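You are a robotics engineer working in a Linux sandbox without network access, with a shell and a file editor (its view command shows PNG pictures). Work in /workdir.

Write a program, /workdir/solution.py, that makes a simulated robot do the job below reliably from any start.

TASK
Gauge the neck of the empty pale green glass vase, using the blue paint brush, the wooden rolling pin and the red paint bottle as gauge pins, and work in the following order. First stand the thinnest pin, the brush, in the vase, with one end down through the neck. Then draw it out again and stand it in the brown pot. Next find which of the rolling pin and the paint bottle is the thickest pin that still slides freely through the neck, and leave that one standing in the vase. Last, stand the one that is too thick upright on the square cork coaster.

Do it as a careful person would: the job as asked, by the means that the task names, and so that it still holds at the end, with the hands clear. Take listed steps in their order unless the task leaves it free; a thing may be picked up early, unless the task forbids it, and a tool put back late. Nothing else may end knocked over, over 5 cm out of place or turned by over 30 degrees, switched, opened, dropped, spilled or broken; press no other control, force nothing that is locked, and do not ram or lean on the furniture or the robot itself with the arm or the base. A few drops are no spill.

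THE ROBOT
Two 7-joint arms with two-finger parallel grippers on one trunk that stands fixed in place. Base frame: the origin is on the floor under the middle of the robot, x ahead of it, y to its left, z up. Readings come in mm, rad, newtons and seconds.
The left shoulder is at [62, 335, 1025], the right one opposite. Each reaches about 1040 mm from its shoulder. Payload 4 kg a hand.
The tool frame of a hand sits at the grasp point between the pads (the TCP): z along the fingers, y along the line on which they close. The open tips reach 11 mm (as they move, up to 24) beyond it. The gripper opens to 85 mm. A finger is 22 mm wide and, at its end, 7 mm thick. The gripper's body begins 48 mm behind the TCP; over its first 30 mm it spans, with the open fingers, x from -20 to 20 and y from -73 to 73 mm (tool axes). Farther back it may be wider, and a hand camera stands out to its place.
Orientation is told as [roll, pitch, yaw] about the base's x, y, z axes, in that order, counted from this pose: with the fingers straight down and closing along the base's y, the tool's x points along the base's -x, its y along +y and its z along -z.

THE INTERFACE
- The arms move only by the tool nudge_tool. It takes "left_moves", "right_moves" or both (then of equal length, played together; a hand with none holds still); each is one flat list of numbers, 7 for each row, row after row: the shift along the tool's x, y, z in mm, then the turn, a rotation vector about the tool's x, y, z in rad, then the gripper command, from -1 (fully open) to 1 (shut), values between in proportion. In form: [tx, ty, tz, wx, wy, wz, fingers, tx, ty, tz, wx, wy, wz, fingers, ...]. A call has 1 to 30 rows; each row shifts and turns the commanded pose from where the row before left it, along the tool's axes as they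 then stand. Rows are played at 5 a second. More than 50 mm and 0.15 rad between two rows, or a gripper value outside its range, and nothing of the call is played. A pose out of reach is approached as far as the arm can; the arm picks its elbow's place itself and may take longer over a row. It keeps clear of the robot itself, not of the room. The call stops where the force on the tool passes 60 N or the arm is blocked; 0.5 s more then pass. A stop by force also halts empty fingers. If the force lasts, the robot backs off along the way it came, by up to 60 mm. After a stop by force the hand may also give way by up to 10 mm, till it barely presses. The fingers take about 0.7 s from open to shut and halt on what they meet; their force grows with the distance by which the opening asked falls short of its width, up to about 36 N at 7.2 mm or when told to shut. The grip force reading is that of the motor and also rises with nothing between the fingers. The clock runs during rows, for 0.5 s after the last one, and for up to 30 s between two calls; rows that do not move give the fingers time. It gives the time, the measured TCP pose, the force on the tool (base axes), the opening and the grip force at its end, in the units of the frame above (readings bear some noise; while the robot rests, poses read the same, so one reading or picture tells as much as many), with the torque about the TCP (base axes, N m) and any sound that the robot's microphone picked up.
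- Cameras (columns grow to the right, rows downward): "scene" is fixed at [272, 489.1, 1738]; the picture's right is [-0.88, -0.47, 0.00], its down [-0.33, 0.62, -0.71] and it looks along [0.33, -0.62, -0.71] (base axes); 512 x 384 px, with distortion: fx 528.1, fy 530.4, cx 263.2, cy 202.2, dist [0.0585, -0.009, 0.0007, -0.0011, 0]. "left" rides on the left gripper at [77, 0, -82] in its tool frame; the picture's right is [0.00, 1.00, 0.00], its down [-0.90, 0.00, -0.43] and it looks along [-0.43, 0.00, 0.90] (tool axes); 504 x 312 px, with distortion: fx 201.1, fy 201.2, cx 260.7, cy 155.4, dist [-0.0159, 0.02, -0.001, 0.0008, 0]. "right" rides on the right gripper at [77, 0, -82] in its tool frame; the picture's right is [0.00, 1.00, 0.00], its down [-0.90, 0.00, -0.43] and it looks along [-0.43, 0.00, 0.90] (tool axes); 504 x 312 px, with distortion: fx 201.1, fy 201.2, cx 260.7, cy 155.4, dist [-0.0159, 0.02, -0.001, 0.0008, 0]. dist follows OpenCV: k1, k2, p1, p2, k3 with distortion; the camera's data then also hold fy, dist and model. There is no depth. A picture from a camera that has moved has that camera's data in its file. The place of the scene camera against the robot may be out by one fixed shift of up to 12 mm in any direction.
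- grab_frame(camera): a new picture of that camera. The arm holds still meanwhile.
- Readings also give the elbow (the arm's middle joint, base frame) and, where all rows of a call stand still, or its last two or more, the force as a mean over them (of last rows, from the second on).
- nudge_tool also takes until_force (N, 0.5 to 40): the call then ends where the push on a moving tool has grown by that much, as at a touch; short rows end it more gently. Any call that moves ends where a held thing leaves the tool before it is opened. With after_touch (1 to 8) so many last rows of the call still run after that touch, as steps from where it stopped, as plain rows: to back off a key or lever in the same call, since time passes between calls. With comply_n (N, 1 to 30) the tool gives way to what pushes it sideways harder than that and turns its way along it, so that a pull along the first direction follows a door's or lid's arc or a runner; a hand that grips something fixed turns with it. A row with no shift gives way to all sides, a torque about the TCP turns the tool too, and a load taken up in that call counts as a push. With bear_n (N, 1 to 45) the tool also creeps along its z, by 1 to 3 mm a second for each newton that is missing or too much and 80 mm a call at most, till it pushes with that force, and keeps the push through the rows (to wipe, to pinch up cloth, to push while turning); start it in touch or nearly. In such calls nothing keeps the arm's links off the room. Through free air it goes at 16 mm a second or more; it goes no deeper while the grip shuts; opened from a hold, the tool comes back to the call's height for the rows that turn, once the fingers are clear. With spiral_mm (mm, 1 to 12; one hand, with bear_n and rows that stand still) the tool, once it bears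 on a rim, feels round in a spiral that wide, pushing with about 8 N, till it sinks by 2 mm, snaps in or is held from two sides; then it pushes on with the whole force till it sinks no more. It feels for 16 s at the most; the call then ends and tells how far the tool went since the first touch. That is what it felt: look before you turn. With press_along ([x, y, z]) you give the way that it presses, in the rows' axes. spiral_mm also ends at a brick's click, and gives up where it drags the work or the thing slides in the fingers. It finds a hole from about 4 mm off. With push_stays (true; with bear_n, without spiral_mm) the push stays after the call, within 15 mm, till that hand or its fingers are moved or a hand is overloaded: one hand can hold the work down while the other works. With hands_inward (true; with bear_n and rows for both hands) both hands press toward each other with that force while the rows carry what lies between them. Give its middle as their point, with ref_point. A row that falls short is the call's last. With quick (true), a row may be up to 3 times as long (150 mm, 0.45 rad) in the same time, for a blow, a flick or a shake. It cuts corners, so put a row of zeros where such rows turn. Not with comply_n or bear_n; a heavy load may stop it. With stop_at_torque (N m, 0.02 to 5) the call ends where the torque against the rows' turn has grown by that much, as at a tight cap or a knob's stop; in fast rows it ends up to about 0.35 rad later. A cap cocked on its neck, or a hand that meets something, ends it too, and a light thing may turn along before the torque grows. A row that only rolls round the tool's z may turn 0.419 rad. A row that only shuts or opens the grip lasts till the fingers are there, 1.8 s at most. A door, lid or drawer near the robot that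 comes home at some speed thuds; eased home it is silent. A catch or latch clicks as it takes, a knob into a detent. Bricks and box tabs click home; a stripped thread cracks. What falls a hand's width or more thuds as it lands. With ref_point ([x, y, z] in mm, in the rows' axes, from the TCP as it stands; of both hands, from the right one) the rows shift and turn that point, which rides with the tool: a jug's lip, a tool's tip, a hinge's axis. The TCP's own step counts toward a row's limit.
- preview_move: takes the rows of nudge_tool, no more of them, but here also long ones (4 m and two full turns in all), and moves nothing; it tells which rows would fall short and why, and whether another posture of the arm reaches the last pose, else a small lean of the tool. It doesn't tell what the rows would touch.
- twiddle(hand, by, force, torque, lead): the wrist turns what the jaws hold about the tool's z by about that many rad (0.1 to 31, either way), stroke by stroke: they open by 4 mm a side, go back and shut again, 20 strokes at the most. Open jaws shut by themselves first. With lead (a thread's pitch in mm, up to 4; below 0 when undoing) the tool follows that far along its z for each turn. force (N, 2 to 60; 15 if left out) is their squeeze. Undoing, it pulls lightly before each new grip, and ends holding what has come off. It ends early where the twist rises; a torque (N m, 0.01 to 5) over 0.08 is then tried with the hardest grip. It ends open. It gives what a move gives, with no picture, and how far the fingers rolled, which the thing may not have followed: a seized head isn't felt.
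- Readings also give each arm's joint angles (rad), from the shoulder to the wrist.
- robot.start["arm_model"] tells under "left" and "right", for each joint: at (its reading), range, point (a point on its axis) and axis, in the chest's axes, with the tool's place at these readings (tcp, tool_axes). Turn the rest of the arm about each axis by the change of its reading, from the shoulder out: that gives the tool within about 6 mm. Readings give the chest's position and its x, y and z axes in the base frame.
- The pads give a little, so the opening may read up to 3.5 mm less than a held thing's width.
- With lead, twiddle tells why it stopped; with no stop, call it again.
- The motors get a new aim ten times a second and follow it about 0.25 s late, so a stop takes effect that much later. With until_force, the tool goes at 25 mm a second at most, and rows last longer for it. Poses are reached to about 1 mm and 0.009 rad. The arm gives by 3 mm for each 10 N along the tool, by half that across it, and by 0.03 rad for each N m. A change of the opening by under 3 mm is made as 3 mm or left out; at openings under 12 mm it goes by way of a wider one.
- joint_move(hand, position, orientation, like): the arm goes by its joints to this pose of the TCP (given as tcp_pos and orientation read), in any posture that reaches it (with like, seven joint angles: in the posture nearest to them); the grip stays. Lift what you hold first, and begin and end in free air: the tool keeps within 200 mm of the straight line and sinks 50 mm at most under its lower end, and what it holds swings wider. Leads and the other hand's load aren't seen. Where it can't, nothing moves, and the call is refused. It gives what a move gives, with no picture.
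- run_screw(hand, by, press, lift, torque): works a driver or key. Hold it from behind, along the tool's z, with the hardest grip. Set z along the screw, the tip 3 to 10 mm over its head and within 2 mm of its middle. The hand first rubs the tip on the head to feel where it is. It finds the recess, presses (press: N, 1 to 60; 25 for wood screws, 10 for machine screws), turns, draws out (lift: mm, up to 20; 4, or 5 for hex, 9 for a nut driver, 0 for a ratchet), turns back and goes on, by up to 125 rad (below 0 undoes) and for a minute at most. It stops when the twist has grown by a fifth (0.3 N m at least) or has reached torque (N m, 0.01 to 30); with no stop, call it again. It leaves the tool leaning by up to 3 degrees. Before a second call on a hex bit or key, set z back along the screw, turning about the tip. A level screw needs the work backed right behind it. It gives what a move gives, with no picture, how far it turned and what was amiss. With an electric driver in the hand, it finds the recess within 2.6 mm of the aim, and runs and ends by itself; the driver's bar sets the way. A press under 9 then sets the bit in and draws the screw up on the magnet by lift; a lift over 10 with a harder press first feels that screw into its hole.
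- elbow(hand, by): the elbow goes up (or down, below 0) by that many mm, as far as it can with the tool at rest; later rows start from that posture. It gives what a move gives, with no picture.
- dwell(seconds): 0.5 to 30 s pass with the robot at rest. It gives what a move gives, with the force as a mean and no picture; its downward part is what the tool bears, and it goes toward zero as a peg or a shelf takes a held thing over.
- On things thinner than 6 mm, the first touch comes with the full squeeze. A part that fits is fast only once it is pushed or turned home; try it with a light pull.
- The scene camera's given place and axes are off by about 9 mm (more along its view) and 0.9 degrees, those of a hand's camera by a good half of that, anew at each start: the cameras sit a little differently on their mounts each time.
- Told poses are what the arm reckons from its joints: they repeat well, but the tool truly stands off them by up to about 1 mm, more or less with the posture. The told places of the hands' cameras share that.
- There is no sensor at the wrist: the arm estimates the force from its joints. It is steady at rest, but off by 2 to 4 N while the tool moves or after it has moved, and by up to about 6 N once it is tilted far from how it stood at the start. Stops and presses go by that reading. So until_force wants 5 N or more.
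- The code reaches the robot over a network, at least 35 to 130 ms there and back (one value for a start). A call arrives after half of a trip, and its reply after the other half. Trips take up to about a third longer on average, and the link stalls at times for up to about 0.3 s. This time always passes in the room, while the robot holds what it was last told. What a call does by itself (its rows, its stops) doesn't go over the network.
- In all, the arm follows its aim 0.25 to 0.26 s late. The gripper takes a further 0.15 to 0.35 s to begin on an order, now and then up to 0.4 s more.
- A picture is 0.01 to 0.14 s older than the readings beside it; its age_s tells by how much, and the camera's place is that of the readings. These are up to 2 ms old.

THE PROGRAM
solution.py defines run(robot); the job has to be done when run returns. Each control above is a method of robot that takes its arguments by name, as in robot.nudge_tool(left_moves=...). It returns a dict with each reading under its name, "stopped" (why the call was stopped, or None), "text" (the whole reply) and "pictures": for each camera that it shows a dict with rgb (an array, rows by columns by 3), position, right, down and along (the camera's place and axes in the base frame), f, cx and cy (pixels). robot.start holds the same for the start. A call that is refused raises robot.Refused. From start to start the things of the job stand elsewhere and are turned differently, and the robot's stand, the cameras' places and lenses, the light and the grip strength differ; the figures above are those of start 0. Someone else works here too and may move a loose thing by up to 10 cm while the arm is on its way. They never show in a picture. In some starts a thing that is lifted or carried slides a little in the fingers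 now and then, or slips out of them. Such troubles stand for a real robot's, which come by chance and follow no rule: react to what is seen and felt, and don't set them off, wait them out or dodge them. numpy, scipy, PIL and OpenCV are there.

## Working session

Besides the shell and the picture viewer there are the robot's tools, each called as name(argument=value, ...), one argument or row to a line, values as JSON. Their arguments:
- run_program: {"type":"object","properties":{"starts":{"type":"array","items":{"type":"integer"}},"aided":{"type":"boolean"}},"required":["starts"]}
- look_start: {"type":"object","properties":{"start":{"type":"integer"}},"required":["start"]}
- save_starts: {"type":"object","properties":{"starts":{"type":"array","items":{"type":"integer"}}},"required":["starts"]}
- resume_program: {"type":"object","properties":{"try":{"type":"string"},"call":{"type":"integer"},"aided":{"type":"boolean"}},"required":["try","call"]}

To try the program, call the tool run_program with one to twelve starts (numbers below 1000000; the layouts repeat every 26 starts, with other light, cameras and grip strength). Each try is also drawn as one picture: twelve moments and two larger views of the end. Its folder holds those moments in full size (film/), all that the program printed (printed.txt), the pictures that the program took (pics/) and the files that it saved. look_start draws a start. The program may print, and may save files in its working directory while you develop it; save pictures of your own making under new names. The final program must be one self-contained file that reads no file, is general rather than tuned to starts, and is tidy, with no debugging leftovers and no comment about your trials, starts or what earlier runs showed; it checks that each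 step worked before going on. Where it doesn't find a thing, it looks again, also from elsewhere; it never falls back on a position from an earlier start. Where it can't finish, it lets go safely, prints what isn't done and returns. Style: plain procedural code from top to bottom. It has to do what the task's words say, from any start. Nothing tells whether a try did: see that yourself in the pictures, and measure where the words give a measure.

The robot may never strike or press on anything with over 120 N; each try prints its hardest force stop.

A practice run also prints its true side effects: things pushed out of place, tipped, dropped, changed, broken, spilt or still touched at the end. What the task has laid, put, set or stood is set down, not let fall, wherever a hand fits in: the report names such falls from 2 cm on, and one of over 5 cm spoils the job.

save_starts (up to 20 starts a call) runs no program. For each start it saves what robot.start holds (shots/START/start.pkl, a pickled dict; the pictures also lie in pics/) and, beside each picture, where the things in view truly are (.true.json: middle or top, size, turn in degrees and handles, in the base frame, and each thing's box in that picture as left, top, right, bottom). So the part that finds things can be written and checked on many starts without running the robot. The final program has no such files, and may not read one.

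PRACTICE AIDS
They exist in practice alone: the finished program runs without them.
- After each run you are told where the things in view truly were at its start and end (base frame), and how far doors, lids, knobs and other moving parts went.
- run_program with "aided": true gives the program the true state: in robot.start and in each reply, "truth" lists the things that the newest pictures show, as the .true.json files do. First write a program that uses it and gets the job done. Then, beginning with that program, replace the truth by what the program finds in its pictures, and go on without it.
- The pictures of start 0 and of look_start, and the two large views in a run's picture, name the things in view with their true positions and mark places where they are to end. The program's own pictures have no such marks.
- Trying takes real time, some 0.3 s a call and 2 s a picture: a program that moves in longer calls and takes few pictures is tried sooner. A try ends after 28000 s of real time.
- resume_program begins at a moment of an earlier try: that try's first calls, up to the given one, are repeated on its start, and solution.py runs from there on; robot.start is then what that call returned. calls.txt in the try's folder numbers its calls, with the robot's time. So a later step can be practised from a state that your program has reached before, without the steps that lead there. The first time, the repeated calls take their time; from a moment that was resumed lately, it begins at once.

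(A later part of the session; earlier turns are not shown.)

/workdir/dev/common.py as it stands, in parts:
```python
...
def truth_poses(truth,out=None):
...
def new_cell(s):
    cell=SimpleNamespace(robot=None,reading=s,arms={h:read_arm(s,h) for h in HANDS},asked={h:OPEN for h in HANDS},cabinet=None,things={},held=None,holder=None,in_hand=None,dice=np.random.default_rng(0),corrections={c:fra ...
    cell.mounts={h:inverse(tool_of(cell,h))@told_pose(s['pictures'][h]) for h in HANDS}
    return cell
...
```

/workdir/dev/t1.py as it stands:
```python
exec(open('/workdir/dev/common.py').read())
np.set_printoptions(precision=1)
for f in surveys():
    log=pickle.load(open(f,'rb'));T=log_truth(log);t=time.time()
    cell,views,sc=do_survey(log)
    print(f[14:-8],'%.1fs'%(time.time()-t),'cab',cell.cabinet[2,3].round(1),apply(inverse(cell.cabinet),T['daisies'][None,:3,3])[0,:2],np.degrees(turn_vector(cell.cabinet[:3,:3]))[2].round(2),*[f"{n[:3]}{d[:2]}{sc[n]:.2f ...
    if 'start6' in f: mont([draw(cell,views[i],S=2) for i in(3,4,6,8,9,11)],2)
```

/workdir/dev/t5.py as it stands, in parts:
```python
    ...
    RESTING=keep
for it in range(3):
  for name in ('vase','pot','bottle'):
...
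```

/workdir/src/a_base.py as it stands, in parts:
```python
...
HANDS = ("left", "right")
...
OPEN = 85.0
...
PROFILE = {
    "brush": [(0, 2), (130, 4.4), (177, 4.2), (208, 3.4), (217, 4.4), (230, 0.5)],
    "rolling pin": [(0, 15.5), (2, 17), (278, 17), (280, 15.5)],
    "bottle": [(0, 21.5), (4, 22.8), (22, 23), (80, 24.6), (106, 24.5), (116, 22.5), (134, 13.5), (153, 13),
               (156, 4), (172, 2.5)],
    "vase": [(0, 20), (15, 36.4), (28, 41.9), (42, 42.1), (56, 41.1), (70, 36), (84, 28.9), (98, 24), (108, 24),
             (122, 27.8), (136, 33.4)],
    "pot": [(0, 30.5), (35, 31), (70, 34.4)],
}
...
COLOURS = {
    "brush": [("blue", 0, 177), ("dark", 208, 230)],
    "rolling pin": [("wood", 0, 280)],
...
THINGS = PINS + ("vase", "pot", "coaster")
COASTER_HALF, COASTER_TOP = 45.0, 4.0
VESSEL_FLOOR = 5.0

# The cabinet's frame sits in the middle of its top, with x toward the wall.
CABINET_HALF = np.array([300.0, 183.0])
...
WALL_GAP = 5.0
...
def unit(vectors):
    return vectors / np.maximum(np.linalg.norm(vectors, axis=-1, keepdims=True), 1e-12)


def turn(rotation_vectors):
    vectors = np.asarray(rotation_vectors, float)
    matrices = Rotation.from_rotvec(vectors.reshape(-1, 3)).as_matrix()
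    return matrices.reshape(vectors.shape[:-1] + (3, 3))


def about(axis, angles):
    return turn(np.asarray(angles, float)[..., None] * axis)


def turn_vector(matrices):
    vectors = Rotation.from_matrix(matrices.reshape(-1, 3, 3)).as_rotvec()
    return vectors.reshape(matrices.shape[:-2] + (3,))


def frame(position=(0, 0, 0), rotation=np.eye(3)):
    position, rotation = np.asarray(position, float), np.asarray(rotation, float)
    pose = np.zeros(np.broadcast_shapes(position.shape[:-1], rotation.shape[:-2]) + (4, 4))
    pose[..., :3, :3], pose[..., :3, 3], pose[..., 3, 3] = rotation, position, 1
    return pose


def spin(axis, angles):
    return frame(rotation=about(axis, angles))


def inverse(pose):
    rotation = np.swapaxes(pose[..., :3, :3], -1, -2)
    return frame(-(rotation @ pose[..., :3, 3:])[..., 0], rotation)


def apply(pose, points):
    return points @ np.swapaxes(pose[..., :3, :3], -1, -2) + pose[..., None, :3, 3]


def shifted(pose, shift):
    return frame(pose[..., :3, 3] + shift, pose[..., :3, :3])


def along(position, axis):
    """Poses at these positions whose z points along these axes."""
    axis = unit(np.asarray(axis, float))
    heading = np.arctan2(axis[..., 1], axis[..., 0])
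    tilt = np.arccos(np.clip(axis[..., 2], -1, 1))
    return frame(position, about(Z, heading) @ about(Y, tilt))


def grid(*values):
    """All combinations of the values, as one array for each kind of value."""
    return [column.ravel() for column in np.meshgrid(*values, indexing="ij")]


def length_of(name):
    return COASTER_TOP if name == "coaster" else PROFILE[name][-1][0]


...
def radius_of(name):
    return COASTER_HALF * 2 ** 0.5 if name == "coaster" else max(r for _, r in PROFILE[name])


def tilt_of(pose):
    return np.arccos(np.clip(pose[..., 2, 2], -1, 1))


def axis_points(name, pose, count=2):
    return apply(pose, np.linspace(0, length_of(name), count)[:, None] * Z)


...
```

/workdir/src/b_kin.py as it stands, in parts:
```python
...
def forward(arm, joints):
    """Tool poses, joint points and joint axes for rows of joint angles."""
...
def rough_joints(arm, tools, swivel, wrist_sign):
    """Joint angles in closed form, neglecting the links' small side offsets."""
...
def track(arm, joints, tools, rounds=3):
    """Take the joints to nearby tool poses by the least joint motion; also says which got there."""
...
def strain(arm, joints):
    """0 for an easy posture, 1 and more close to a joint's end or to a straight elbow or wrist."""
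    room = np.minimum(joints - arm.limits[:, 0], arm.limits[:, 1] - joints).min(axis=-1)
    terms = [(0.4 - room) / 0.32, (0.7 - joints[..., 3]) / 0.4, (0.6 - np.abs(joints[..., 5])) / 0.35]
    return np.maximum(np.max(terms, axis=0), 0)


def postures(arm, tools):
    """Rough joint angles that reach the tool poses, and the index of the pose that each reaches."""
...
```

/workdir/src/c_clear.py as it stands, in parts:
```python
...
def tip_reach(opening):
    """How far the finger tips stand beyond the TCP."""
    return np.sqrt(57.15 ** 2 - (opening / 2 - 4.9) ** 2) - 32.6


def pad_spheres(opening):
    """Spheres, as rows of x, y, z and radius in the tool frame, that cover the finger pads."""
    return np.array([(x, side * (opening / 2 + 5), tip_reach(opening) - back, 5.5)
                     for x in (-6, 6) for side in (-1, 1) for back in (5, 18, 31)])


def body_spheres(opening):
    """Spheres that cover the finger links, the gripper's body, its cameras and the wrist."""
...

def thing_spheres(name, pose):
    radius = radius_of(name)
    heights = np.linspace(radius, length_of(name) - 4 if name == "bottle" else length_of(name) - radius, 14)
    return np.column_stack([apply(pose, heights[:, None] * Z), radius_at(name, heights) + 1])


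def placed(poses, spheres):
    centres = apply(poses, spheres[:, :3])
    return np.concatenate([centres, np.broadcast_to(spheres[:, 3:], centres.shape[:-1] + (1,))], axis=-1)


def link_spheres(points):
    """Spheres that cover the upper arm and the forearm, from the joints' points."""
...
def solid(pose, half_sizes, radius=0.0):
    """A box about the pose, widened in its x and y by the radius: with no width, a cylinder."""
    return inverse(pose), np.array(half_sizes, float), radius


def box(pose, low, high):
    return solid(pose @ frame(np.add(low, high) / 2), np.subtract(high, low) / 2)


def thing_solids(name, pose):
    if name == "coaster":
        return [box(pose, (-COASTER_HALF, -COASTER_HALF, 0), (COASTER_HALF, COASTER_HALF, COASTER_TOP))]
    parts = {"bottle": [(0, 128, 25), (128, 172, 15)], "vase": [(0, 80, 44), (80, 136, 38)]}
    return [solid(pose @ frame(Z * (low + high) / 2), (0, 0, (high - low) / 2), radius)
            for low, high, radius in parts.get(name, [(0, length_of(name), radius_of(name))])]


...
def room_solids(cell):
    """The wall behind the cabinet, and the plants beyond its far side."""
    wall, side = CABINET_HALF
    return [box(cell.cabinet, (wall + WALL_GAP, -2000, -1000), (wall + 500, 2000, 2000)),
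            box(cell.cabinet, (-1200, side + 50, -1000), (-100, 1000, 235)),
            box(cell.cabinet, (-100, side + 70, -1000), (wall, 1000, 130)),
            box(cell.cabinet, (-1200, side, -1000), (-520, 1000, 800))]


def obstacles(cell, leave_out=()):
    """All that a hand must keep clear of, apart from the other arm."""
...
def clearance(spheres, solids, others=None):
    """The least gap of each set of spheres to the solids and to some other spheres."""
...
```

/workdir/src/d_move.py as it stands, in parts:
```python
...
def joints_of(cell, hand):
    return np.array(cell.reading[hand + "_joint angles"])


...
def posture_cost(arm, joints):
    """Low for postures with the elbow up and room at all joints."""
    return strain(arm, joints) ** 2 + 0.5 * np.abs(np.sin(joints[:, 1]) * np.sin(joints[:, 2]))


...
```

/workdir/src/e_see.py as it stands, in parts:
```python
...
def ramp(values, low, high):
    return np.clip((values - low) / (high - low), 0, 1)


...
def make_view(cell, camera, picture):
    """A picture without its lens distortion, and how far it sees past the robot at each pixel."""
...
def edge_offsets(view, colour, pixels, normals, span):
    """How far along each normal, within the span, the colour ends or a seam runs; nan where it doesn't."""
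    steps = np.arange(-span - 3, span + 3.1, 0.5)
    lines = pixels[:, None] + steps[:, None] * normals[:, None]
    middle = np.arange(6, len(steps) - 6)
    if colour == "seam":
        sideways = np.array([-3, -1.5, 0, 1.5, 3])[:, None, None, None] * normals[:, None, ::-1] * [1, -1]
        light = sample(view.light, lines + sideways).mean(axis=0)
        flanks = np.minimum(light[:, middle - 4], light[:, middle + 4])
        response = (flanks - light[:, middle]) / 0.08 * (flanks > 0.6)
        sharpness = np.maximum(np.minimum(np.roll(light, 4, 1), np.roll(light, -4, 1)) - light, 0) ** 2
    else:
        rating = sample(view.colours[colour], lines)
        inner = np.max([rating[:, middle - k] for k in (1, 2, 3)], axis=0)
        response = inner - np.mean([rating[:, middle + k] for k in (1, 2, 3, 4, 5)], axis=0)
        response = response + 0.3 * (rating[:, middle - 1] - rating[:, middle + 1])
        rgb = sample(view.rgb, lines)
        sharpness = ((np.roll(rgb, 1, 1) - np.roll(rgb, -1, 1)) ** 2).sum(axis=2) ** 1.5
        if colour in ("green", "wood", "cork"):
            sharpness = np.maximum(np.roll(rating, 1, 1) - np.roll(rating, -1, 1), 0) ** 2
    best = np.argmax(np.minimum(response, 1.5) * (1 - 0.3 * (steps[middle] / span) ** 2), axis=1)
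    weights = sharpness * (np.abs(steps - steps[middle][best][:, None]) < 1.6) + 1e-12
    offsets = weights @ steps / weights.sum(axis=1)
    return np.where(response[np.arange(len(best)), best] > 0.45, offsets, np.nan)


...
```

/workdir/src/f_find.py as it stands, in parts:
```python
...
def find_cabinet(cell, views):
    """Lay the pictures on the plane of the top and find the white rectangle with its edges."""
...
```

View /workdir/dev/v2.png

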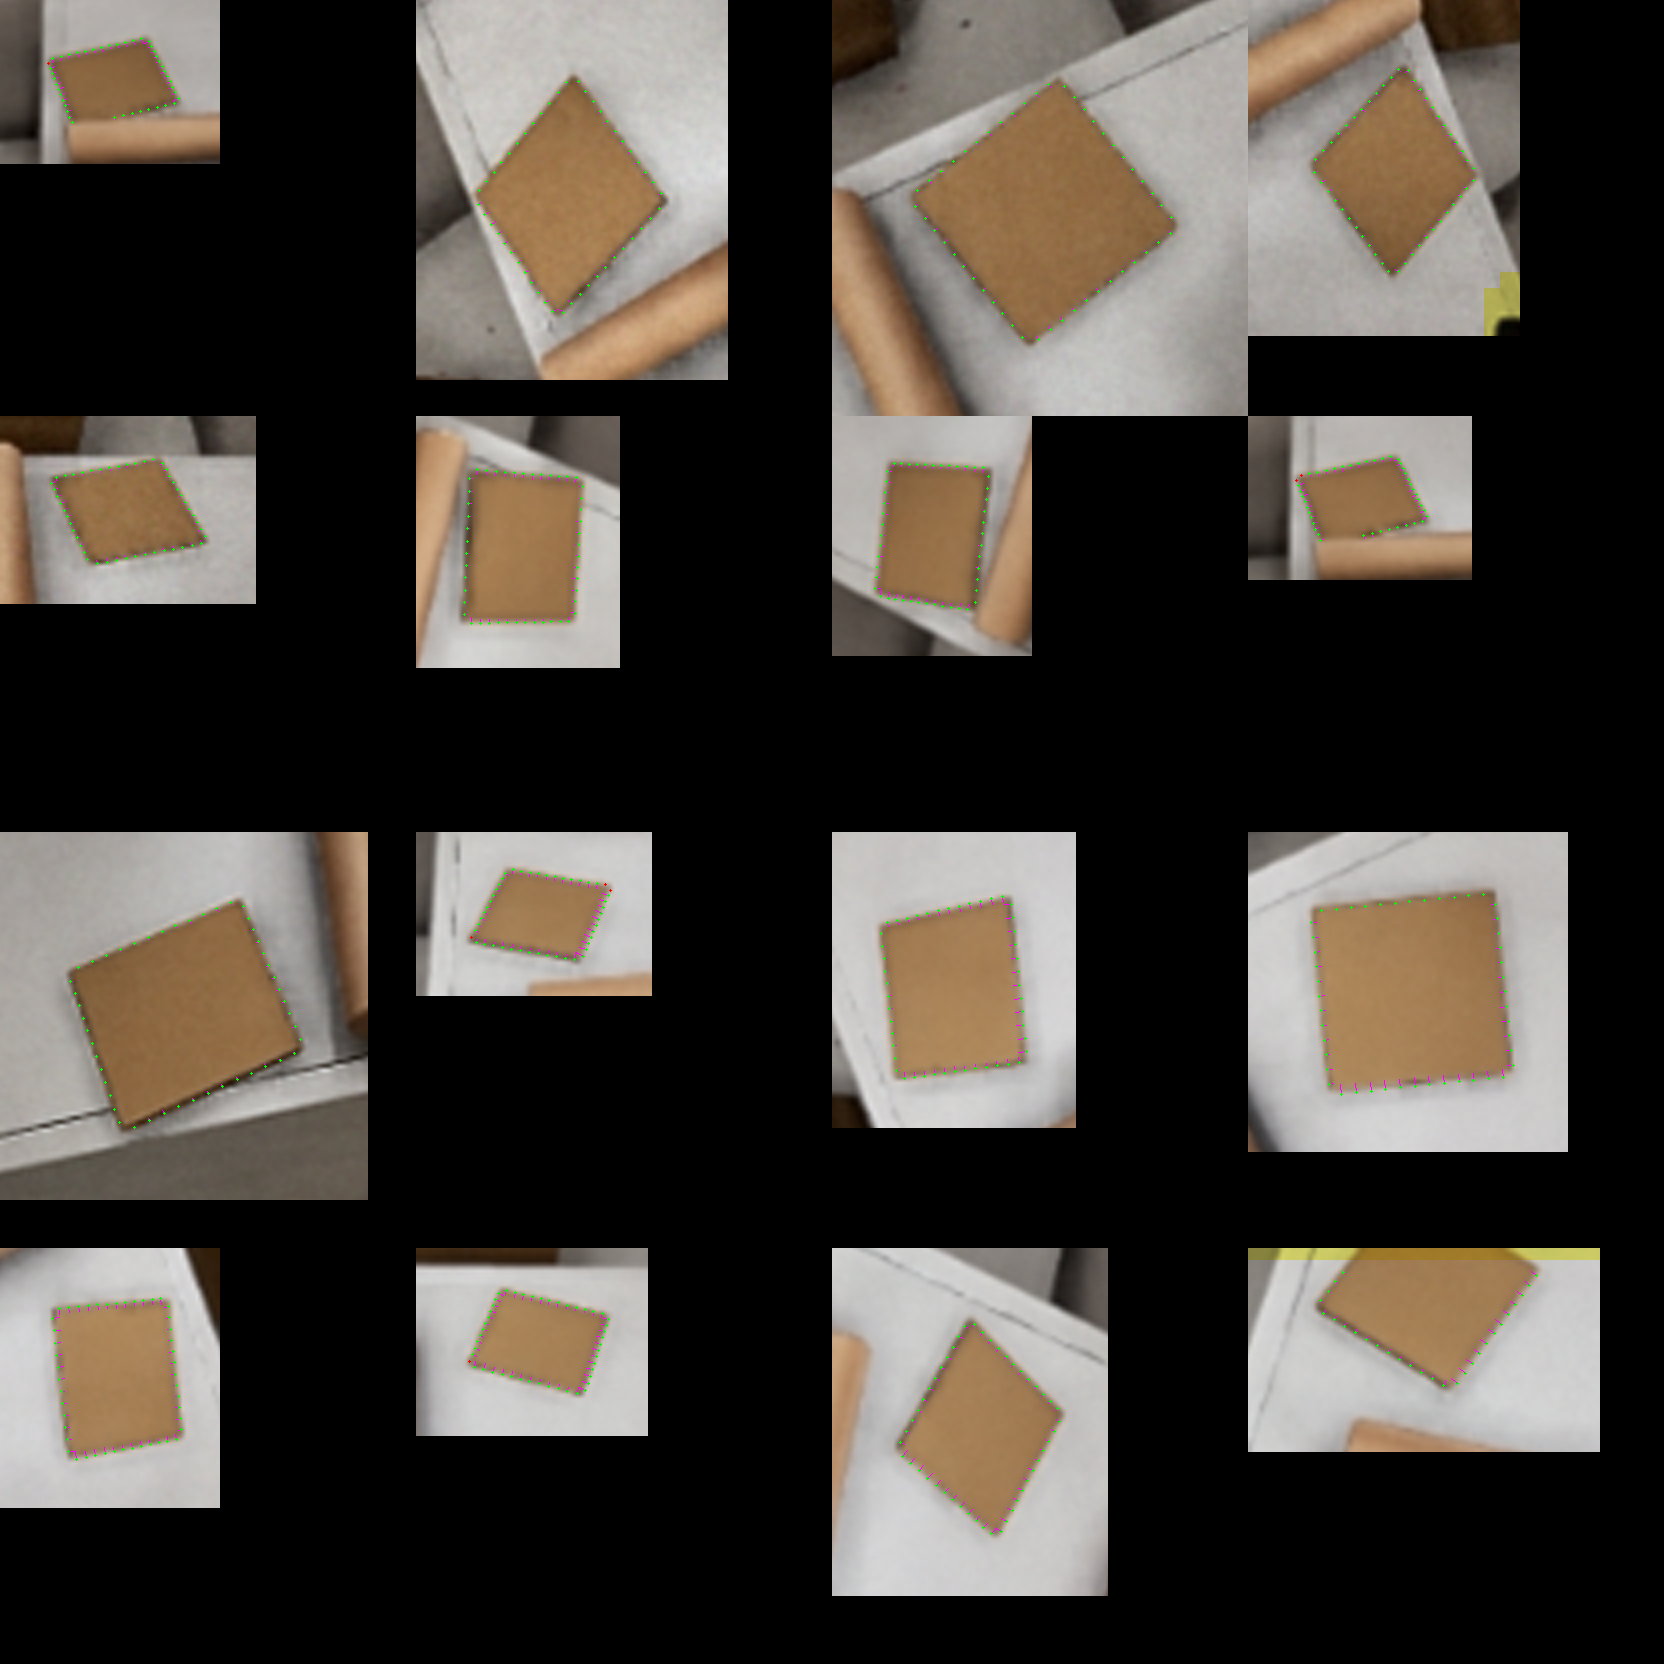

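View /workdir/dev/v.png

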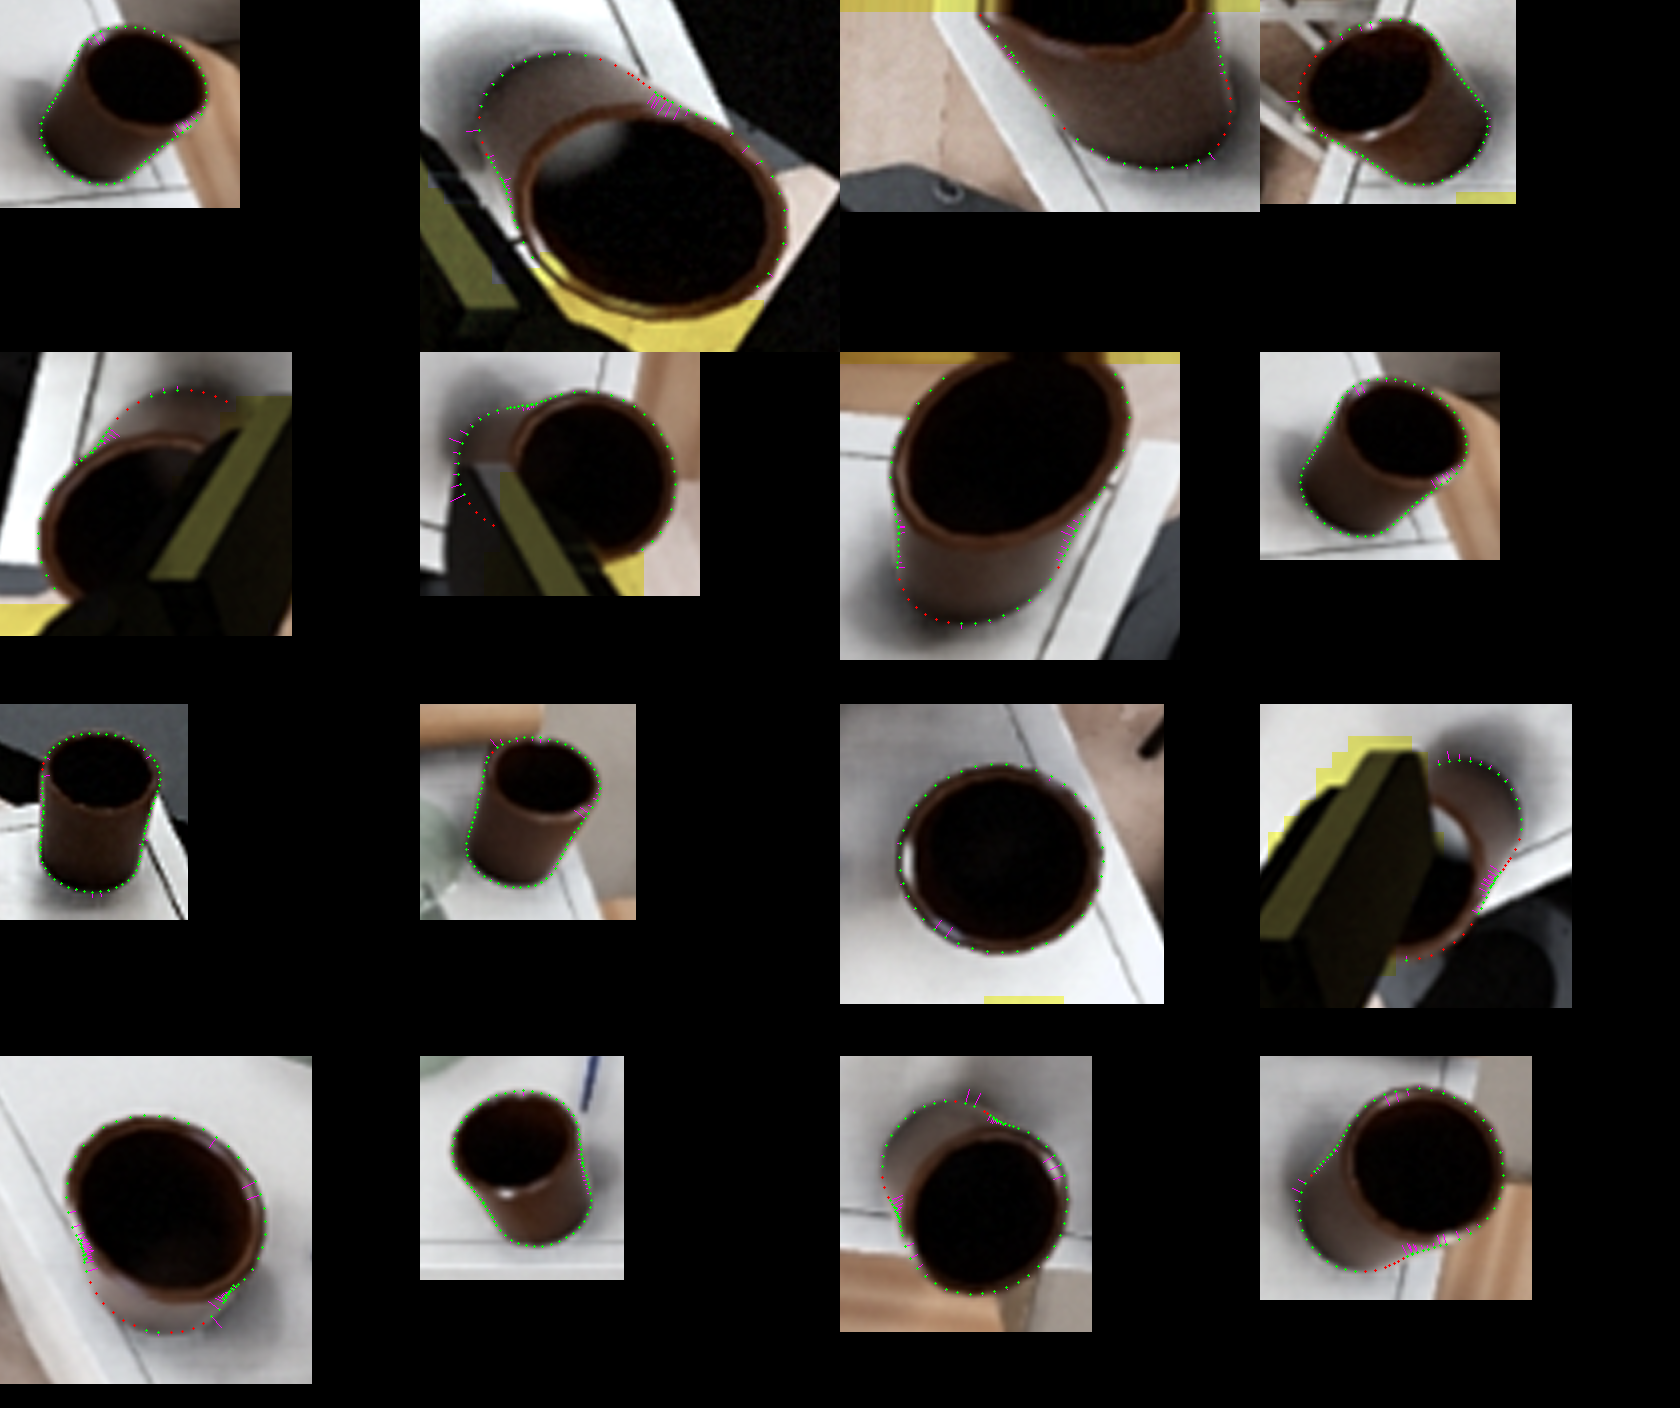

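```bash
cd /workdir; python - <<'E'
s=open('src/a_base.py').read()
s=s.replace('''[(0, 21.5), (4, 22.8), (22, 23), (80, 24.6), (106, 24.5), (116, 22.5), (134, 13.5), (153, 13),
               (156, 4), (172, 2.5)]''','''[(0, 21.4), (4, 22.2), (80, 24.6), (106, 24.7), (116, 22.9), (134, 13), (153, 13), (156, 4), (172, 2.5)]''')
s=s.replace('[(0, 20), (15, 36.4), (28, 41.9), (42, 42.1), (56, 41.1), (70, 36), (84, 28.9), (98, 24), (108, 24),\n             (122, 27.8), (136, 33.4)]','[(0, 19), (15, 36.2), (28, 41.9), (42, 42), (56, 41), (70, 36), (84, 28.9), (98, 24), (108, 24),\n             (122, 27.7), (136, 33.2)]')
s=s.replace('[(0, 30.5), (35, 31), (70, 34.4)]','[(0, 30.8), (35, 30.5), (60, 31.5), (67, 34.3), (70, 34)]')
s=s.replace('(177, 4.2), (208, 3.4), (217, 4.4), (230, 0.5)','(180, 4.2), (208, 3.4), (217, 4.4), (230, 0.5)').replace('("blue", 0, 177)','("blue", 0, 180)')
open('src/a_base.py','w').write(s)
s=open('src/e_see.py').read()
s=s.replace('if colour in ("green", "wood", "cork"):','if colour in ("green", "wood"):')
open('src/e_see.py','w').write(s)
E
sed -i "s/for it in range(3)/for it in range(2)/" dev/t5.py; python dev/t5.py | grep -v ' side' ; python dev/t1.py
```

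```text
vase [18.6 36.2 41.9 42.  41.  36.  28.9 24.  24.  27.7 33.3] dz -0.38 res 0.35 0.35
pot [30.9 30.7 33.3 34.1 34.4] dz -0.08 res 0.4 0.35
bottle [21.4 22.1 24.5 24.7 22.9 12.7 13.   4.   2.5] dz 0.0 res 0.23 0.23
vase [18.3 36.2 41.9 42.  41.  36.1 28.9 24.  24.  27.7 33.3] dz -0.33 res 0.35 0.35
pot [30.9 30.5 33.  34.  34.4] dz 0.11 res 0.33 0.32
bottle [21.4 22.1 24.5 24.7 22.9 12.5 13.   4.   2.5] dz 0.0 res 0.23 0.23
bottle
  0 down 797 [-0.58  0.04  0.46]
  108 up 157 [-0.55 -0.07  0.34]
  120 up 218 [-0.57 -0.15  0.19]
brush
  0 down 474 [-0.71 -0.28  0.22]
  168 up 165 [-0.27  0.65  1.83]
  180 up 628 [-0.22  0.69  1.71]
  204 down 597 [-1.48 -0.21  0.58]
  228 up 342 [-2.65 -1.86 -1.15]
rolling pin
  0 down 1335 [-0.87 -0.29  0.28]
  276 up 1081 [-1.31 -0.51  0.05]
coaster
  0 -1 1251 [-0.17  0.32  0.89]
  0 1 1286 [-0.21  0.29  0.98]
  1 -1 1264 [-0.03  0.42  1.1 ]
  1 1 1273 [-0.27  0.31  1.08]
cabinet
  0 -1 3316 [-0.37 -0.06  0.2 ]
  0 1 536 [-0.97 -0.5  -0.12]
  1 -1 2998 [-0.51 -0.14  0.18]
  1 1 2026 [-0.85 -0.28  0.17]
[np.float64(928.9), np.float64(931.2), np.float64(928.9), np.float64(930.0), np.float64(930.1), np.float64(927.5), np.float64(928.1), np.float64(928.7), np.float64(929.8), np.float64(929.5), np.float64(928.6), np.float64(928.6)]
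[[-311.12 -308.65 -308.58 -308.9  -309.63 -310.42 -311.17 -309.51 -308.78 -309.1  -308.5  -309.47]
 [ 359.35  359.47  358.94  358.11  359.21  357.02  358.77  358.88  359.23  358.96  358.92  358.76]]
006_start3 2.6s cab 928.5 [-311.8  359. ] -45.2 bru[ 1.2 -1.8]0.89 rol[-0.6 -0.5]0.99 bot[-0.4 -1.9]0.86 vas[ 0.7 -1.6]0.98 pot[ 0.6 -0.8]0.99 coa[-0.5 -2.4]0.92
006_start6 2.7s cab 931.4 [-309.   359.3] -45.08 bru[-0.7  0.3]0.79 rol[0.1 0.9]0.96 bot[-1.3 -0.1]0.80 vas[-0.1  0.5]0.96 pot[-1.   0.6]0.93 coa[-2.3 -0.3]0.69
007_start0 3.1s cab 929.3 [-308.6  359. ] -45.02 bru[ 1.3 -0.6]0.86 rol[-0.4 -1.1]0.93 bot[-1.   0.4]0.79 vas[-1.   0.7]0.99 pot[-1.4 -0. ]0.99 coa[-2.6  0.9]0.88
007_start15 2.4s cab 929.6 [-308.9  358.1] -44.91 bru[-47.   -0.4]0.87 rol[-1.1  0.2]0.94 bot[ 1.1 -0.4]0.78 vas[0.1 0.7]0.98 pot[ 0.5 -0.4]0.97 coa[1.3 0.5]0.84
007_start17 2.3s cab 929.8 [-309.4  359.3] -44.85 bru[ 0.6 -0. ]0.86 rol[ 1.4 -1. ]0.96 bot[ 1.3 -0.8]0.77 vas[ 0.3 -0. ]0.99 pot[ 0.4 -0.3]0.98 coa[ 1.1 -0.4]0.92
007_start22 2.3s cab 927.5 [-310.8  356.8] -45.28 bru[0.4 0.2]0.88 rol[-1.6 -0. ]0.96 bot[-1.2 -1. ]0.73 vas[1.4 0.1]0.99 pot[0.4 0.4]0.96 coa[-0.7 -0.6]0.89
007_start24 2.4s cab 927.9 [-311.6  358.6] -45.16 bru[1.7 1.1]0.63 rol[ 2.1 -1.4]0.89 bot[-1.2 -2.1]0.74 vas[ 0.1 -0.3]0.94 pot[ 0.2 -0.6]0.92 coa[ 0.6 -1.7]0.77
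007_start33 2.4s cab 929.0 [-309.6  358.9] -45.12 bru[0. 1.]0.84 rol[0.2 0.6]0.93 bot[-1.8  0.1]0.74 vas[-1.1 -0.7]0.96 pot[-1.   0.2]0.97 coa[-1.8  0.1]0.85
007_start44 2.3s cab 930.1 [-308.9  359.1] -45.01 bru[-0.5  0.1]0.94 rol[-1.   0.2]0.98 bot[-0.5 -0.6]0.82 vas[-0.7 -0.3]0.98 pot[-0.6 -0.3]0.98 coa[-1.2 -0.8]0.91
007_start45 2.3s cab 929.3 [-309.5  358.8] -45.01 bru[ 0.9 -0.1]0.92 rol[-0.8 -0.2]0.97 bot[-0.7  0. ]0.70 vas[ 0.2 -0.1]0.99 pot[0.7 1.1]0.96 coa[-0.5  1.1]0.80
007_start8 2.3s cab 928.6 [-308.3  359. ] -44.95 bru[ 0.7 -0.2]0.86 rol[-1.9  0.2]0.98 bot[-0.1 -0.5]0.82 vas[-0.2  0.4]0.98 pot[0.4 0.4]0.98 coa[-0.  -0.3]0.84
007_start9 2.4s cab 928.3 [-309.5  358.8] -44.94 bru[ 0.4 -1.1]0.90 rol[ 0.2 -1.4]0.99 bot[ 0.1 -0.6]0.72 vas[ 0.6 -0.3]0.99 pot[ 0.8 -0.4]0.97 coa[ 0.4 -0.3]0.89
```

```bash
cd /workdir; python - <<'E'
s=open('src/a_base.py').read()
s=s.replace('[(0, 30.8), (35, 30.5), (60, 31.5), (67, 34.3), (70, 34)]','[(0, 30.9), (35, 30.5), (60, 33), (70, 34.4)]')
open('src/a_base.py','w').write(s)
E
python - <<'E'
import pickle,json
s=pickle.load(open('/workdir/shots/3/start.pkl','rb'))
print(s.keys()); print(s['arm_model']['left']['range'])
import glob
print(glob.glob('/workdir/shots/3/*'),glob.glob('/workdir/shots/3/pics/*'))
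for f in sorted(glob.glob('/workdir/shots/3/pics/*true.json'))[:1]: print(open(f).read()[:2500])
E
cat dev/summ.py
```

```text
dict_keys(['stopped', 'text', 'time', 'left_tcp_pos', 'left_orientation', 'left_contact_force', 'left_ft_torque', 'left_grip_width', 'left_finger_force', 'left_joint angles', 'left_elbow', 'right_tcp_pos', 'right_orientation', 'right_contact_force', 'right_ft_torque', 'right_grip_width', 'right_finger_force', 'right_joint angles', 'right_elbow', 'chest position', 'chest axes', 'pictures', 'arm_model'])
[[-3.05433, 3.05433], [-2.19911, 2.19911], [-3.05433, 3.05433], [0.03491, 2.53073], [-3.05433, 3.05433], [-2.04204, 2.04204], [-3.05433, 3.05433]]
['/workdir/shots/3/start.pkl', '/workdir/shots/3/pics'] ['/workdir/shots/3/pics/000_scene.png', '/workdir/shots/3/pics/000_left.json', '/workdir/shots/3/pics/000_left.png', '/workdir/shots/3/pics/000_scene.json', '/workdir/shots/3/pics/000_scene.true.json', '/workdir/shots/3/pics/000_right.true.json', '/workdir/shots/3/pics/000_right.png', '/workdir/shots/3/pics/000_left.true.json', '/workdir/shots/3/pics/000_right.json']
{"time_s": 0.0, "things": [{"name": "paint brush", "centre": [678.0, -162.0, 933.0], "size": [230.0, 8.0, 9.0], "yaw": -47.0, "tilt": 30, "foot_top_z": [927.0, 940.0], "box": [56, 222, 103, 266]}, {"name": "daisy vase", "top": [663.0, 258.0, 935.0], "size": [41.0, 41.0], "yaw": -162.0}, {"name": "pinch pot", "top": [487.0, 131.0, 935.0], "size": [41.0, 41.0], "yaw": 131.0}, {"name": "rolling pin", "centre": [760.0, 73.0, 947.0], "size": [280.0, 34.0, 34.0], "yaw": 82.0, "tilt": 0, "foot_top_z": [930.0, 964.0], "box": [151, 273, 259, 300]}, {"name": "paint bottle", "centre": [951.0, -46.0, 1016.0], "size": [50.0, 50.0, 172.0], "yaw": -131.0, "tilt": 0, "foot_top_z": [930.0, 1102.0]}, {"name":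 "cork coaster", "centre": [799.0, -169.0, 932.0], "size": [90.0, 90.0, 4.0], "yaw": -23.0, "tilt": 0, "foot_top_z": [930.0, 934.0]}, {"name": "glazed pot", "centre": [487.0, 131.0, 965.0], "size": [70.0, 70.0, 70.0], "yaw": 131.0, "tilt": 0, "foot_top_z": [930.0, 1000.0], "box": [167, 151, 226, 216]}, {"name": "daisy vase", "centre": [663.0, 258.0, 998.0], "size": [88.0, 84.0, 136.0], "yaw": -162.0, "tilt": 0, "foot_top_z": [930.0, 1066.0], "box": [258, 237, 308, 313]}]}
import json,pickle,os,glob
import numpy as np
for s in range(40):
    if not os.path.exists(f'shots/{s}/start.pkl'): continue
    d=pickle.load(open(f'shots/{s}/start.pkl','rb'))
    print('==',s,'L',d['left_tcp_pos'],d['left_orientation'],'R',d['right_tcp_pos'],d['right_orientation'],'chest',d['chest position'], 'scene',d['pictures']['scene']['position'],d['pictures']['scene']['along'],d['pictures']['scene']['f'],d['pictures']['scene']['rgb'].shape,d['pictures']['left']['f'],d['pictures']['left']['rgb'].shape)
    T={}
    for c in ['scene','left','right']:
        for t in json.load(open(f'shots/{s}/pics/000_{c}.true.json'))['things']:
            if 'centre' in t: T.setdefault(t['name'],[t,''])[1]+=c[0]
    if s<26:
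      for n,(t,c) in sorted(T.items()):
        print('   ',n,t['centre'],t['size'],t['yaw'],t['tilt'],t['foot_top_z'],c)
```

```bash
cd /workdir; cat > src/g_plan.py <<'E'
# ---------------------------------------------------------------- planning

def between(start, end, count):
    """So many poses in even steps from just after the start up to the end."""
    shares = np.linspace(0, 1, count + 1)[1:, None]
    twist = turn_vector(end[..., :3, :3] @ np.swapaxes(start[..., :3, :3], -1, -2))
    position = start[..., None, :3, 3] + (end - start)[..., None, :3, 3] * shares
    return frame(position, turn(twist[..., None, :] * shares) @ start[..., None, :3, :3])


def joined(*parts):
    """Join poses and runs of poses into one path for each candidate."""
    return np.concatenate([part if part.ndim == 4 else part[:, None] for part in parts], axis=1)


def upended(name):
    """The frame at a thing's other end."""
    return frame(Z * length_of(name), about(X, np.pi))


def grasps(name):
    """Tool poses in the frame of the end that is to go down, coming in along its x, and their costs."""
    heights, back, dips = GRASPS[name]
    height, dip, side = grid(heights, np.radians(dips), [0, np.pi])
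    tools = frame(height[:, None] * Z, about(Y, dip) @ np.column_stack([Z, -Y, X]) @ about(Z, side))
    tools = tools @ frame(-back * Z)
    palm = body_spheres(OPEN)
    gaps = clearance(placed(tools, palm[palm[:, 2] < -86]), [], thing_spheres(name, frame(), 40))
    costs = 1.5 * (dip - 0.2) ** 2 + 0.15 * side / np.pi + (height - heights[0]) / 60
    return tools[gaps > 2], costs[gaps > 2]


def tip_height(cell, tools, opening, width):
    """How high over the cabinet the lowest corner of the finger tips comes as they close to the width."""
    corners = [(x, side * (gap / 2 + 7), tip_reach(gap)) for x in (-11, 11) for side in (-1, 1)
               for gap in (opening, width)]
    return apply(tools, np.array(corners))[..., 2].min(axis=-1) - cell.cabinet[2, 3]


def opening_for(name, pose):
    return GRIP_WIDTH[name] + (20 if name == "brush" and tilt_of(pose) > 1.3 else 28)


def vessel_of(cell, name):
    """The vessel that a pin stands in, if any."""
    ends = axis_points(name, cell.things[name])
    for vessel in VESSELS:
        low, high = apply(inverse(cell.things[vessel]), ends[np.argsort(ends[:, 2])])
        neck, bore = NECK[vessel]
        if low[2] < neck - 30 and high[2] > neck and np.hypot(*low[:2]) < radius_of(vessel):
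            if np.hypot(*(low + (high - low) * (neck - low[2]) / (high[2] - low[2]))[:2]) < bore + 4:
                return vessel
    return None


def lifted_out(cell, vessel, foot):
    """Poses of a pin's lower end as it is set upright in the vessel's middle and drawn out."""
    axis = np.cross(foot[..., :3, 2], Z)
    rotation = about(unit(axis), tilt_of(foot)) @ foot[..., :3, :3]
    upright = frame(cell.things[vessel][:3, 3] + (VESSEL_FLOOR + 9) * Z, rotation)
    out = shifted(upright, (length_of(vessel) + 22) * Z)
    return np.concatenate([between(foot, upright, 4), between(upright, out, 3)], axis=-3)


def pick_paths(cell, name, tools, ends, rolls):
    """Tool paths from hovering to grasping to lifting, for these grasps, lower ends and ways round the pin."""
    pose, vessel = cell.things[name], vessel_of(cell, name)
    feet = pose @ ends
    grasp = feet @ spin(Z, rolls) @ tools
    if tilt_of(pose) > 1.3:
        room = tip_height(cell, grasp, opening_for(name, pose), GRIP_WIDTH[name]) - TIP_ROOM[name]
        grasp = shifted(grasp, -np.minimum(room, 4 if name == "brush" else 0)[:, None] * Z)
    hover = grasp @ frame(-HOVER * Z)
    if vessel:
        lift = lifted_out(cell, vessel, feet) @ (inverse(feet) @ grasp)[:, None]
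    else:
        lift = between(grasp, shifted(grasp, LIFT * Z), 2)
    return joined(hover, between(hover, grasp, 2), lift)


def rest_poses(cell, name, place):
    """Poses in which the pin's lower end may come to rest at the place, and their costs."""
    headings = np.radians(np.arange(0, 360, 20))
    if place == "top":
        return free_spots(cell, name, headings)
    base = cell.things[place][:3, 3]
    if name != "brush" or place == "coaster":
        height = COASTER_TOP if place == "coaster" else VESSEL_FLOOR
        return frame(base + height * Z, about(Z, headings)), np.zeros(len(headings))
    heading, bearing = grid(headings, np.radians(np.arange(0, 360, 60)))
    toward = about(Z, bearing) @ X
    offset, lean = BRUSH_LEAN[place]
    rotation = about(np.cross(Z, toward), np.full(len(toward), lean)) @ about(Z, heading)
    poses = frame(base - offset * toward + (VESSEL_FLOOR + 3) * Z, rotation)
    others = [part for other, pose in cell.things.items() if other not in (name, place)
              for part in thing_solids(other, pose)]
    gaps = clearance(placed(poses, thing_spheres(name, frame())), others + room_solids(cell))
    return poses, 1.5 * ramp(gaps, 160, 20) * (place == "pot")


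def free_spots(cell, name, headings):
    """Poses on the bare top with room around them, standing for the bottle and else lying."""
    spots = apply(cell.cabinet, np.column_stack(grid(*[np.arange(70 - h, h - 69, 25) for h in CABINET_HALF], [0])))
    if name == "bottle":
        spots = np.vstack([spots, cell.bottle_spot])
        poses = frame(spots[:, None], about(Z, headings)).reshape(-1, 4, 4)
        costs = np.linalg.norm(poses[:, :3, 3] - cell.bottle_spot, axis=1) / 100
    else:
        axes = about(Z, headings) @ X
        poses = along(spots[:, None] + radius_of(name) * Z - length_of(name) / 2 * axes, axes).reshape(-1, 4, 4)
        ends = apply(inverse(cell.cabinet), axis_points(name, poses))
        costs = 3 * ramp((np.abs(ends[..., :2]) - CABINET_HALF).max(axis=(1, 2)), -50, 0)
    gaps = clearance(placed(poses, thing_spheres(name, frame())), obstacles(cell, ("cabinet", name)))
    costs = costs + 2 * ramp(gaps, 40, 5) + 100 * (gaps < 5)
    best = np.argsort(costs)[:150]
    return poses[best], costs[best]


def place_paths(cell, place, rests, tools):
    """Tool paths from hovering to resting to backing away, for these poses of rest and grasps."""
    if place in VESSELS:
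        way_in = lifted_out(cell, place, rests)[:, ::-1]
    else:
        way_in = between(rests, shifted(rests, LIFT * Z), 2)[:, ::-1]
    path = joined(way_in, rests) @ tools[:, None]
    return joined(path, between(path[:, -1], path[:, -1] @ frame(-HOVER * Z), 2))


def hand_cost(cell, paths, opening, leave_out):
    """What it costs that the open hand comes close to things along the paths."""
    gaps = np.minimum(clearance(placed(paths, body_spheres(opening)), obstacles(cell, leave_out)) - 2,
                      clearance(placed(paths, pad_spheres(opening)), obstacles(cell, leave_out + ("cabinet",))))
    gaps = gaps.min(axis=1)
    return np.where(gaps > 1, 2 * ramp(gaps, 22, 1) ** 2, np.inf)


def strokes(cell, hand, paths, costs):
    """The ways for the arm to run along the paths: joint angles at each pose, which path, and the cost."""
    arm, usable = cell.arms[hand], np.flatnonzero(np.isfinite(costs))
    joints, index = postures(arm, paths[usable, 0])
    index, chains, worst = usable[index], joints[:, None][:, :0], np.zeros(len(index))
    solids = obstacles(cell)
    for step in range(paths.shape[1]):
        joints, arrived = track(arm, joints, paths[index, step])
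        gaps = clearance(link_spheres(forward(arm, joints)[1]), solids)
        good = arrived & (strain(arm, joints) < 1) & (gaps > 25)
        worst = np.maximum(worst, 1.5 * posture_cost(arm, joints) + ramp(gaps, 70, 25))[good]
        joints, index, chains = joints[good], index[good], np.hstack([chains, joints[:, None]])[good]
    swing = np.linalg.norm(np.diff(chains, axis=1), axis=2).sum(axis=1)
    return chains, index, costs[index] + worst + 0.15 * swing


def place_options(cell, hand, name, place, tools):
    """The ways to put a pin down with each of the grasps."""
    rests, costs = rest_poses(cell, name, place)
    grasp, rest = grid(np.arange(len(tools)), np.arange(len(rests)))
    paths = place_paths(cell, place, rests[rest], tools[grasp])
    near = strain(cell.arms[hand], rough_joints(cell.arms[hand], paths[:, -3], 0 * grasp, 1)[:, [0, 0, 0, 3, 0, 3, 0]]
                  * [0, 0, 0, 1, 0, 0, 0] + [0, 0, 0, 0, 0, 1, 0]) < 1.2
    grasp, rest, paths = grasp[near], rest[near], paths[near]
    costs = costs[rest] + hand_cost(cell, paths, GRIP_WIDTH[name] + 28, (name,))
    chains, index, costs = strokes(cell, hand, paths, costs)
    return SimpleNamespace(chains=chains, costs=costs, grasp=grasp[index], rests=rests[rest[index]])


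def plan_pick(cell, name, place):
    """Choose the hand, the grasp and the posture with which a pin can best be taken to the place."""
    pose = cell.things[name]
    lying = tilt_of(pose) > 1.3
    tools, grasp_costs = grasps(name)
    ends = np.array([frame()] if name == "bottle" else [frame(), upended(name)])
    rolls = np.radians(np.arange(-12, 13, 6) if lying else np.arange(0, 360, 15))
    grasp, end, roll = grid(np.arange(len(tools)), np.arange(len(ends)), rolls)
    paths = pick_paths(cell, name, tools[grasp], ends[end], roll)
    costs = grasp_costs[grasp] + hand_cost(cell, paths, opening_for(name, pose), (name,))
    costs += (name == "brush") * 2.0 * end + lying * (25 if name == "brush" else 10) * roll ** 2
    plans = []
    for hand in HANDS:
        chains, index, pick_costs = strokes(cell, hand, paths, costs)
        used, which = np.unique(grasp[index], return_inverse=True)
        if not len(used):
            continue
        options = place_options(cell, hand, name, place, tools[used])
        if not len(options.costs):
            continue
        totals = options.costs + 0.25 * cdist(chains[:, -1], options.chains[:, 0])
        totals = pick_costs + np.where(which[:, None] == options.grasp, totals, np.inf).min(axis=1)
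        totals += 0.1 * np.linalg.norm(chains[:, 0] - joints_of(cell, hand), axis=1)
        totals += cell.mishaps * 0.3 * cell.dice.uniform(size=len(totals))
        plans += [SimpleNamespace(cost=totals[i], hand=hand, chain=chains[i], tool=tools[grasp[index[i]]],
                                  end=ends[end[index[i]]], roll=roll[index[i]])
                  for i in np.argsort(totals)[:4] if np.isfinite(totals[i])]
    return sorted(plans, key=lambda plan: plan.cost)
E
python - <<'E'
s=open('/workdir/src/a_base.py').read()
s=s.replace('''VESSEL_FLOOR = 5.0
''','''VESSELS = ("vase", "pot")
VESSEL_FLOOR = 5.0
# The height and the inner radius of each vessel's narrowest opening.
NECK = {"vase": (103.0, 22.0), "pot": (70.0, 31.0)}
# How far off the middle the brush's foot comes to rest, and how far the brush then leans.
BRUSH_LEAN = {"vase": (8.0, 0.21), "pot": (22.0, 0.6)}

# Heights of the grasp over the pin's lower end, how far the TCP stays back from the pin's axis,
# and by how many degrees the fingers point toward that end.
GRASPS = {"brush": ((172,), 14, (-30, -15, 0, 15, 30, 45)),
          "rolling pin": ((175, 200, 225), 6, (-30, -15, 0, 15, 30, 42)),
          "bottle": ((92,), 0, (-15, 0, 15, 30, 42))}
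GRIP_WIDTH = {"brush": 8.0, "rolling pin": 34.0, "bottle": 49.0}
TIP_ROOM = {"brush": 0.8, "rolling pin": 4.0, "bottle": 4.0}
HOVER, LIFT = 75.0, 70.0
''')
open('/workdir/src/a_base.py','w').write(s)
s=open('/workdir/src/c_clear.py').read()
s=s.replace('def thing_spheres(name, pose):','def thing_spheres(name, pose, count=14):').replace('length_of(name) - radius, 14)','length_of(name) - radius, count)')
s=s.replace('''    """The wall behind the cabinet, and the plants beyond its far side."""''','''    """The robot's post, the wall behind the cabinet with its sill, and the plants beyond its far side."""''')
s=s.replace('''    return [box(cell.cabinet, (wall + WALL_GAP, -2000, -1000), (wall + 500, 2000, 2000)),
''','''    return [solid(frame(), (0, 0, 2500), 60),
            box(cell.cabinet, (wall + WALL_GAP, -2000, -1000), (wall + 500, 2000, 2000)),
            box(cell.cabinet, (wall - 150, -2000, -1000), (wall + 500, -420, 150)),
''')
open('/workdir/src/c_clear.py','w').write(s)
E
cat >> dev/common.py <<'E'
import json
def shot_cell(s):
    st=pickle.load(open(f'/workdir/shots/{s}/start.pkl','rb'));cell=new_cell(st);T={}
    for k in (s,s+26):
        for f in glob.glob(f'/workdir/shots/{k}/pics/*.true.json'): truth_poses(json.load(open(f))['things'],T)
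    cell.mishaps=0
    if 'daisies' in T:
        R=about(Z,-np.pi/4);p=T.pop('daisies')[:3,3]-R@[-309,359,0];cell.cabinet=frame([p[0],p[1],930],R)
    cell.things=T
    return cell
E
python - <<'E'
exec(open('/workdir/dev/common.py').read())
for s in range(25):
    c=shot_cell(s);print(s,None if c.cabinet is None else c.cabinet[:2,3],[n for n in THINGS if n not in c.things])
E
```

```text
0 None []
1 [658.64 -48.35] []
2 None []
3 None []
4 None []
5 [658.64  22.65] []
6 None []
7 None []
8 None []
9 [658.64 -48.35] []
10 None []
11 [658.64 -48.35] []
12 [693.64 -12.35] []
13 None []
14 None []
15 [693.64 -13.35] []
16 None []
17 None []
18 None []
19 None []
20 [658.64  22.65] []
21 None []
22 [623.64 -13.35] []
23 None []
24 [693.64 -12.35] []
```

```bash
cd /workdir; cat > dev/t6.py <<'E'
exec(open('/workdir/dev/common.py').read())
out={}
for s in range(25):
    c=shot_cell(s);st=c.reading
    views=[make_view(c,k,st['pictures'][k]) for k in ('scene','left','right')]
    try: cab=find_cabinet(c,views)
    except Trouble: cab=frame()
    R=about(Z,-np.pi/4);o=np.array([693.64,-12.9,930]);d=np.round((cab[:3,3]-o)@R/50)*50;d[2]=0
    p=o+R@d;out[s]=frame(p,R)
    print(s,None if c.cabinet is None else c.cabinet[:2,3],cab[:2,3],np.degrees(turn_vector(cab[:3,:3]))[2].round(1),p[:2],np.abs(np.array([apply(inverse(out[s]),t[None,:3,3])[0,:2] for t in c.things.values()])).max(0))
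pickle.dump(out,open('dev/cabs.pkl','wb'))
E
python dev/t6.py
```

```text
0 None [660. -52.] -46.5 [658.28 -48.26] [268.32 157.7 ]
1 [658.64 -48.35] [660. -36.] -43.5 [658.28 -48.26] [222.41 102.55]
2 None [716. -36.] -48.0 [729.   -48.26] [221.5  177.65]
3 None [744.  12.] -45.0 [729.    22.46] [247.87 162.48]
4 None [704.  -4.] -45.0 [693.64 -12.9 ] [240.03 133.14]
5 [658.64  22.65] [672.  12.] -45.0 [658.28  22.46] [256.8 165.3]
6 None [728.  20.] -45.0 [729.    22.46] [254.88 149.8 ]
7 None [736. -60.] -46.5 [729.   -48.26] [197.81 209.36]
8 None [572.  28.] 45.0 [587.57  22.46] [344.98 289.44]
9 [658.64 -48.35] [664. -64.] -45.0 [658.28 -48.26] [242.92 133.66]
10 None [668. -44.] -46.5 [658.28 -48.26] [238.68 138.57]
11 [658.64 -48.35] [448. 156.] -43.5 [446.15 163.88] [550.64 147.71]
12 [693.64 -12.35] [696. -16.] -45.0 [693.64 -12.9 ] [205.39 150.1 ]
13 None [732.  36.] -45.0 [729.    22.46] [231.55 150.23]
14 None [628.  48.] -45.0 [622.93  57.81] [301.14  99.89]
15 [693.64 -13.35] [700. -12.] -45.0 [693.64 -12.9 ] [247.11 136.29]
16 None [656. -52.] -45.0 [658.28 -48.26] [224.48 174.97]
17 None [ 700. -100.] -43.5 [693.64 -83.61] [223.62 149.18]
18 None [688. -24.] -48.0 [693.64 -12.9 ] [227.31 211.67]
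19 None [564.  40.] -45.0 [552.22  57.81] [366.95 151.91]
20 [658.64  22.65] [648.  16.] -45.0 [658.28  22.46] [233.93 185.01]
21 None [688. -20.] -46.5 [693.64 -12.9 ] [254.88 118.35]
22 [623.64 -13.35] [620. -32.] -45.0 [622.93 -12.9 ] [271.41 202.84]
23 None [688.  56.] -45.0 [693.64  57.81] [260.34 191.47]
24 [693.64 -12.35] [696. -16.] -46.5 [693.64 -12.9 ] [241.45 137.7 ]
```

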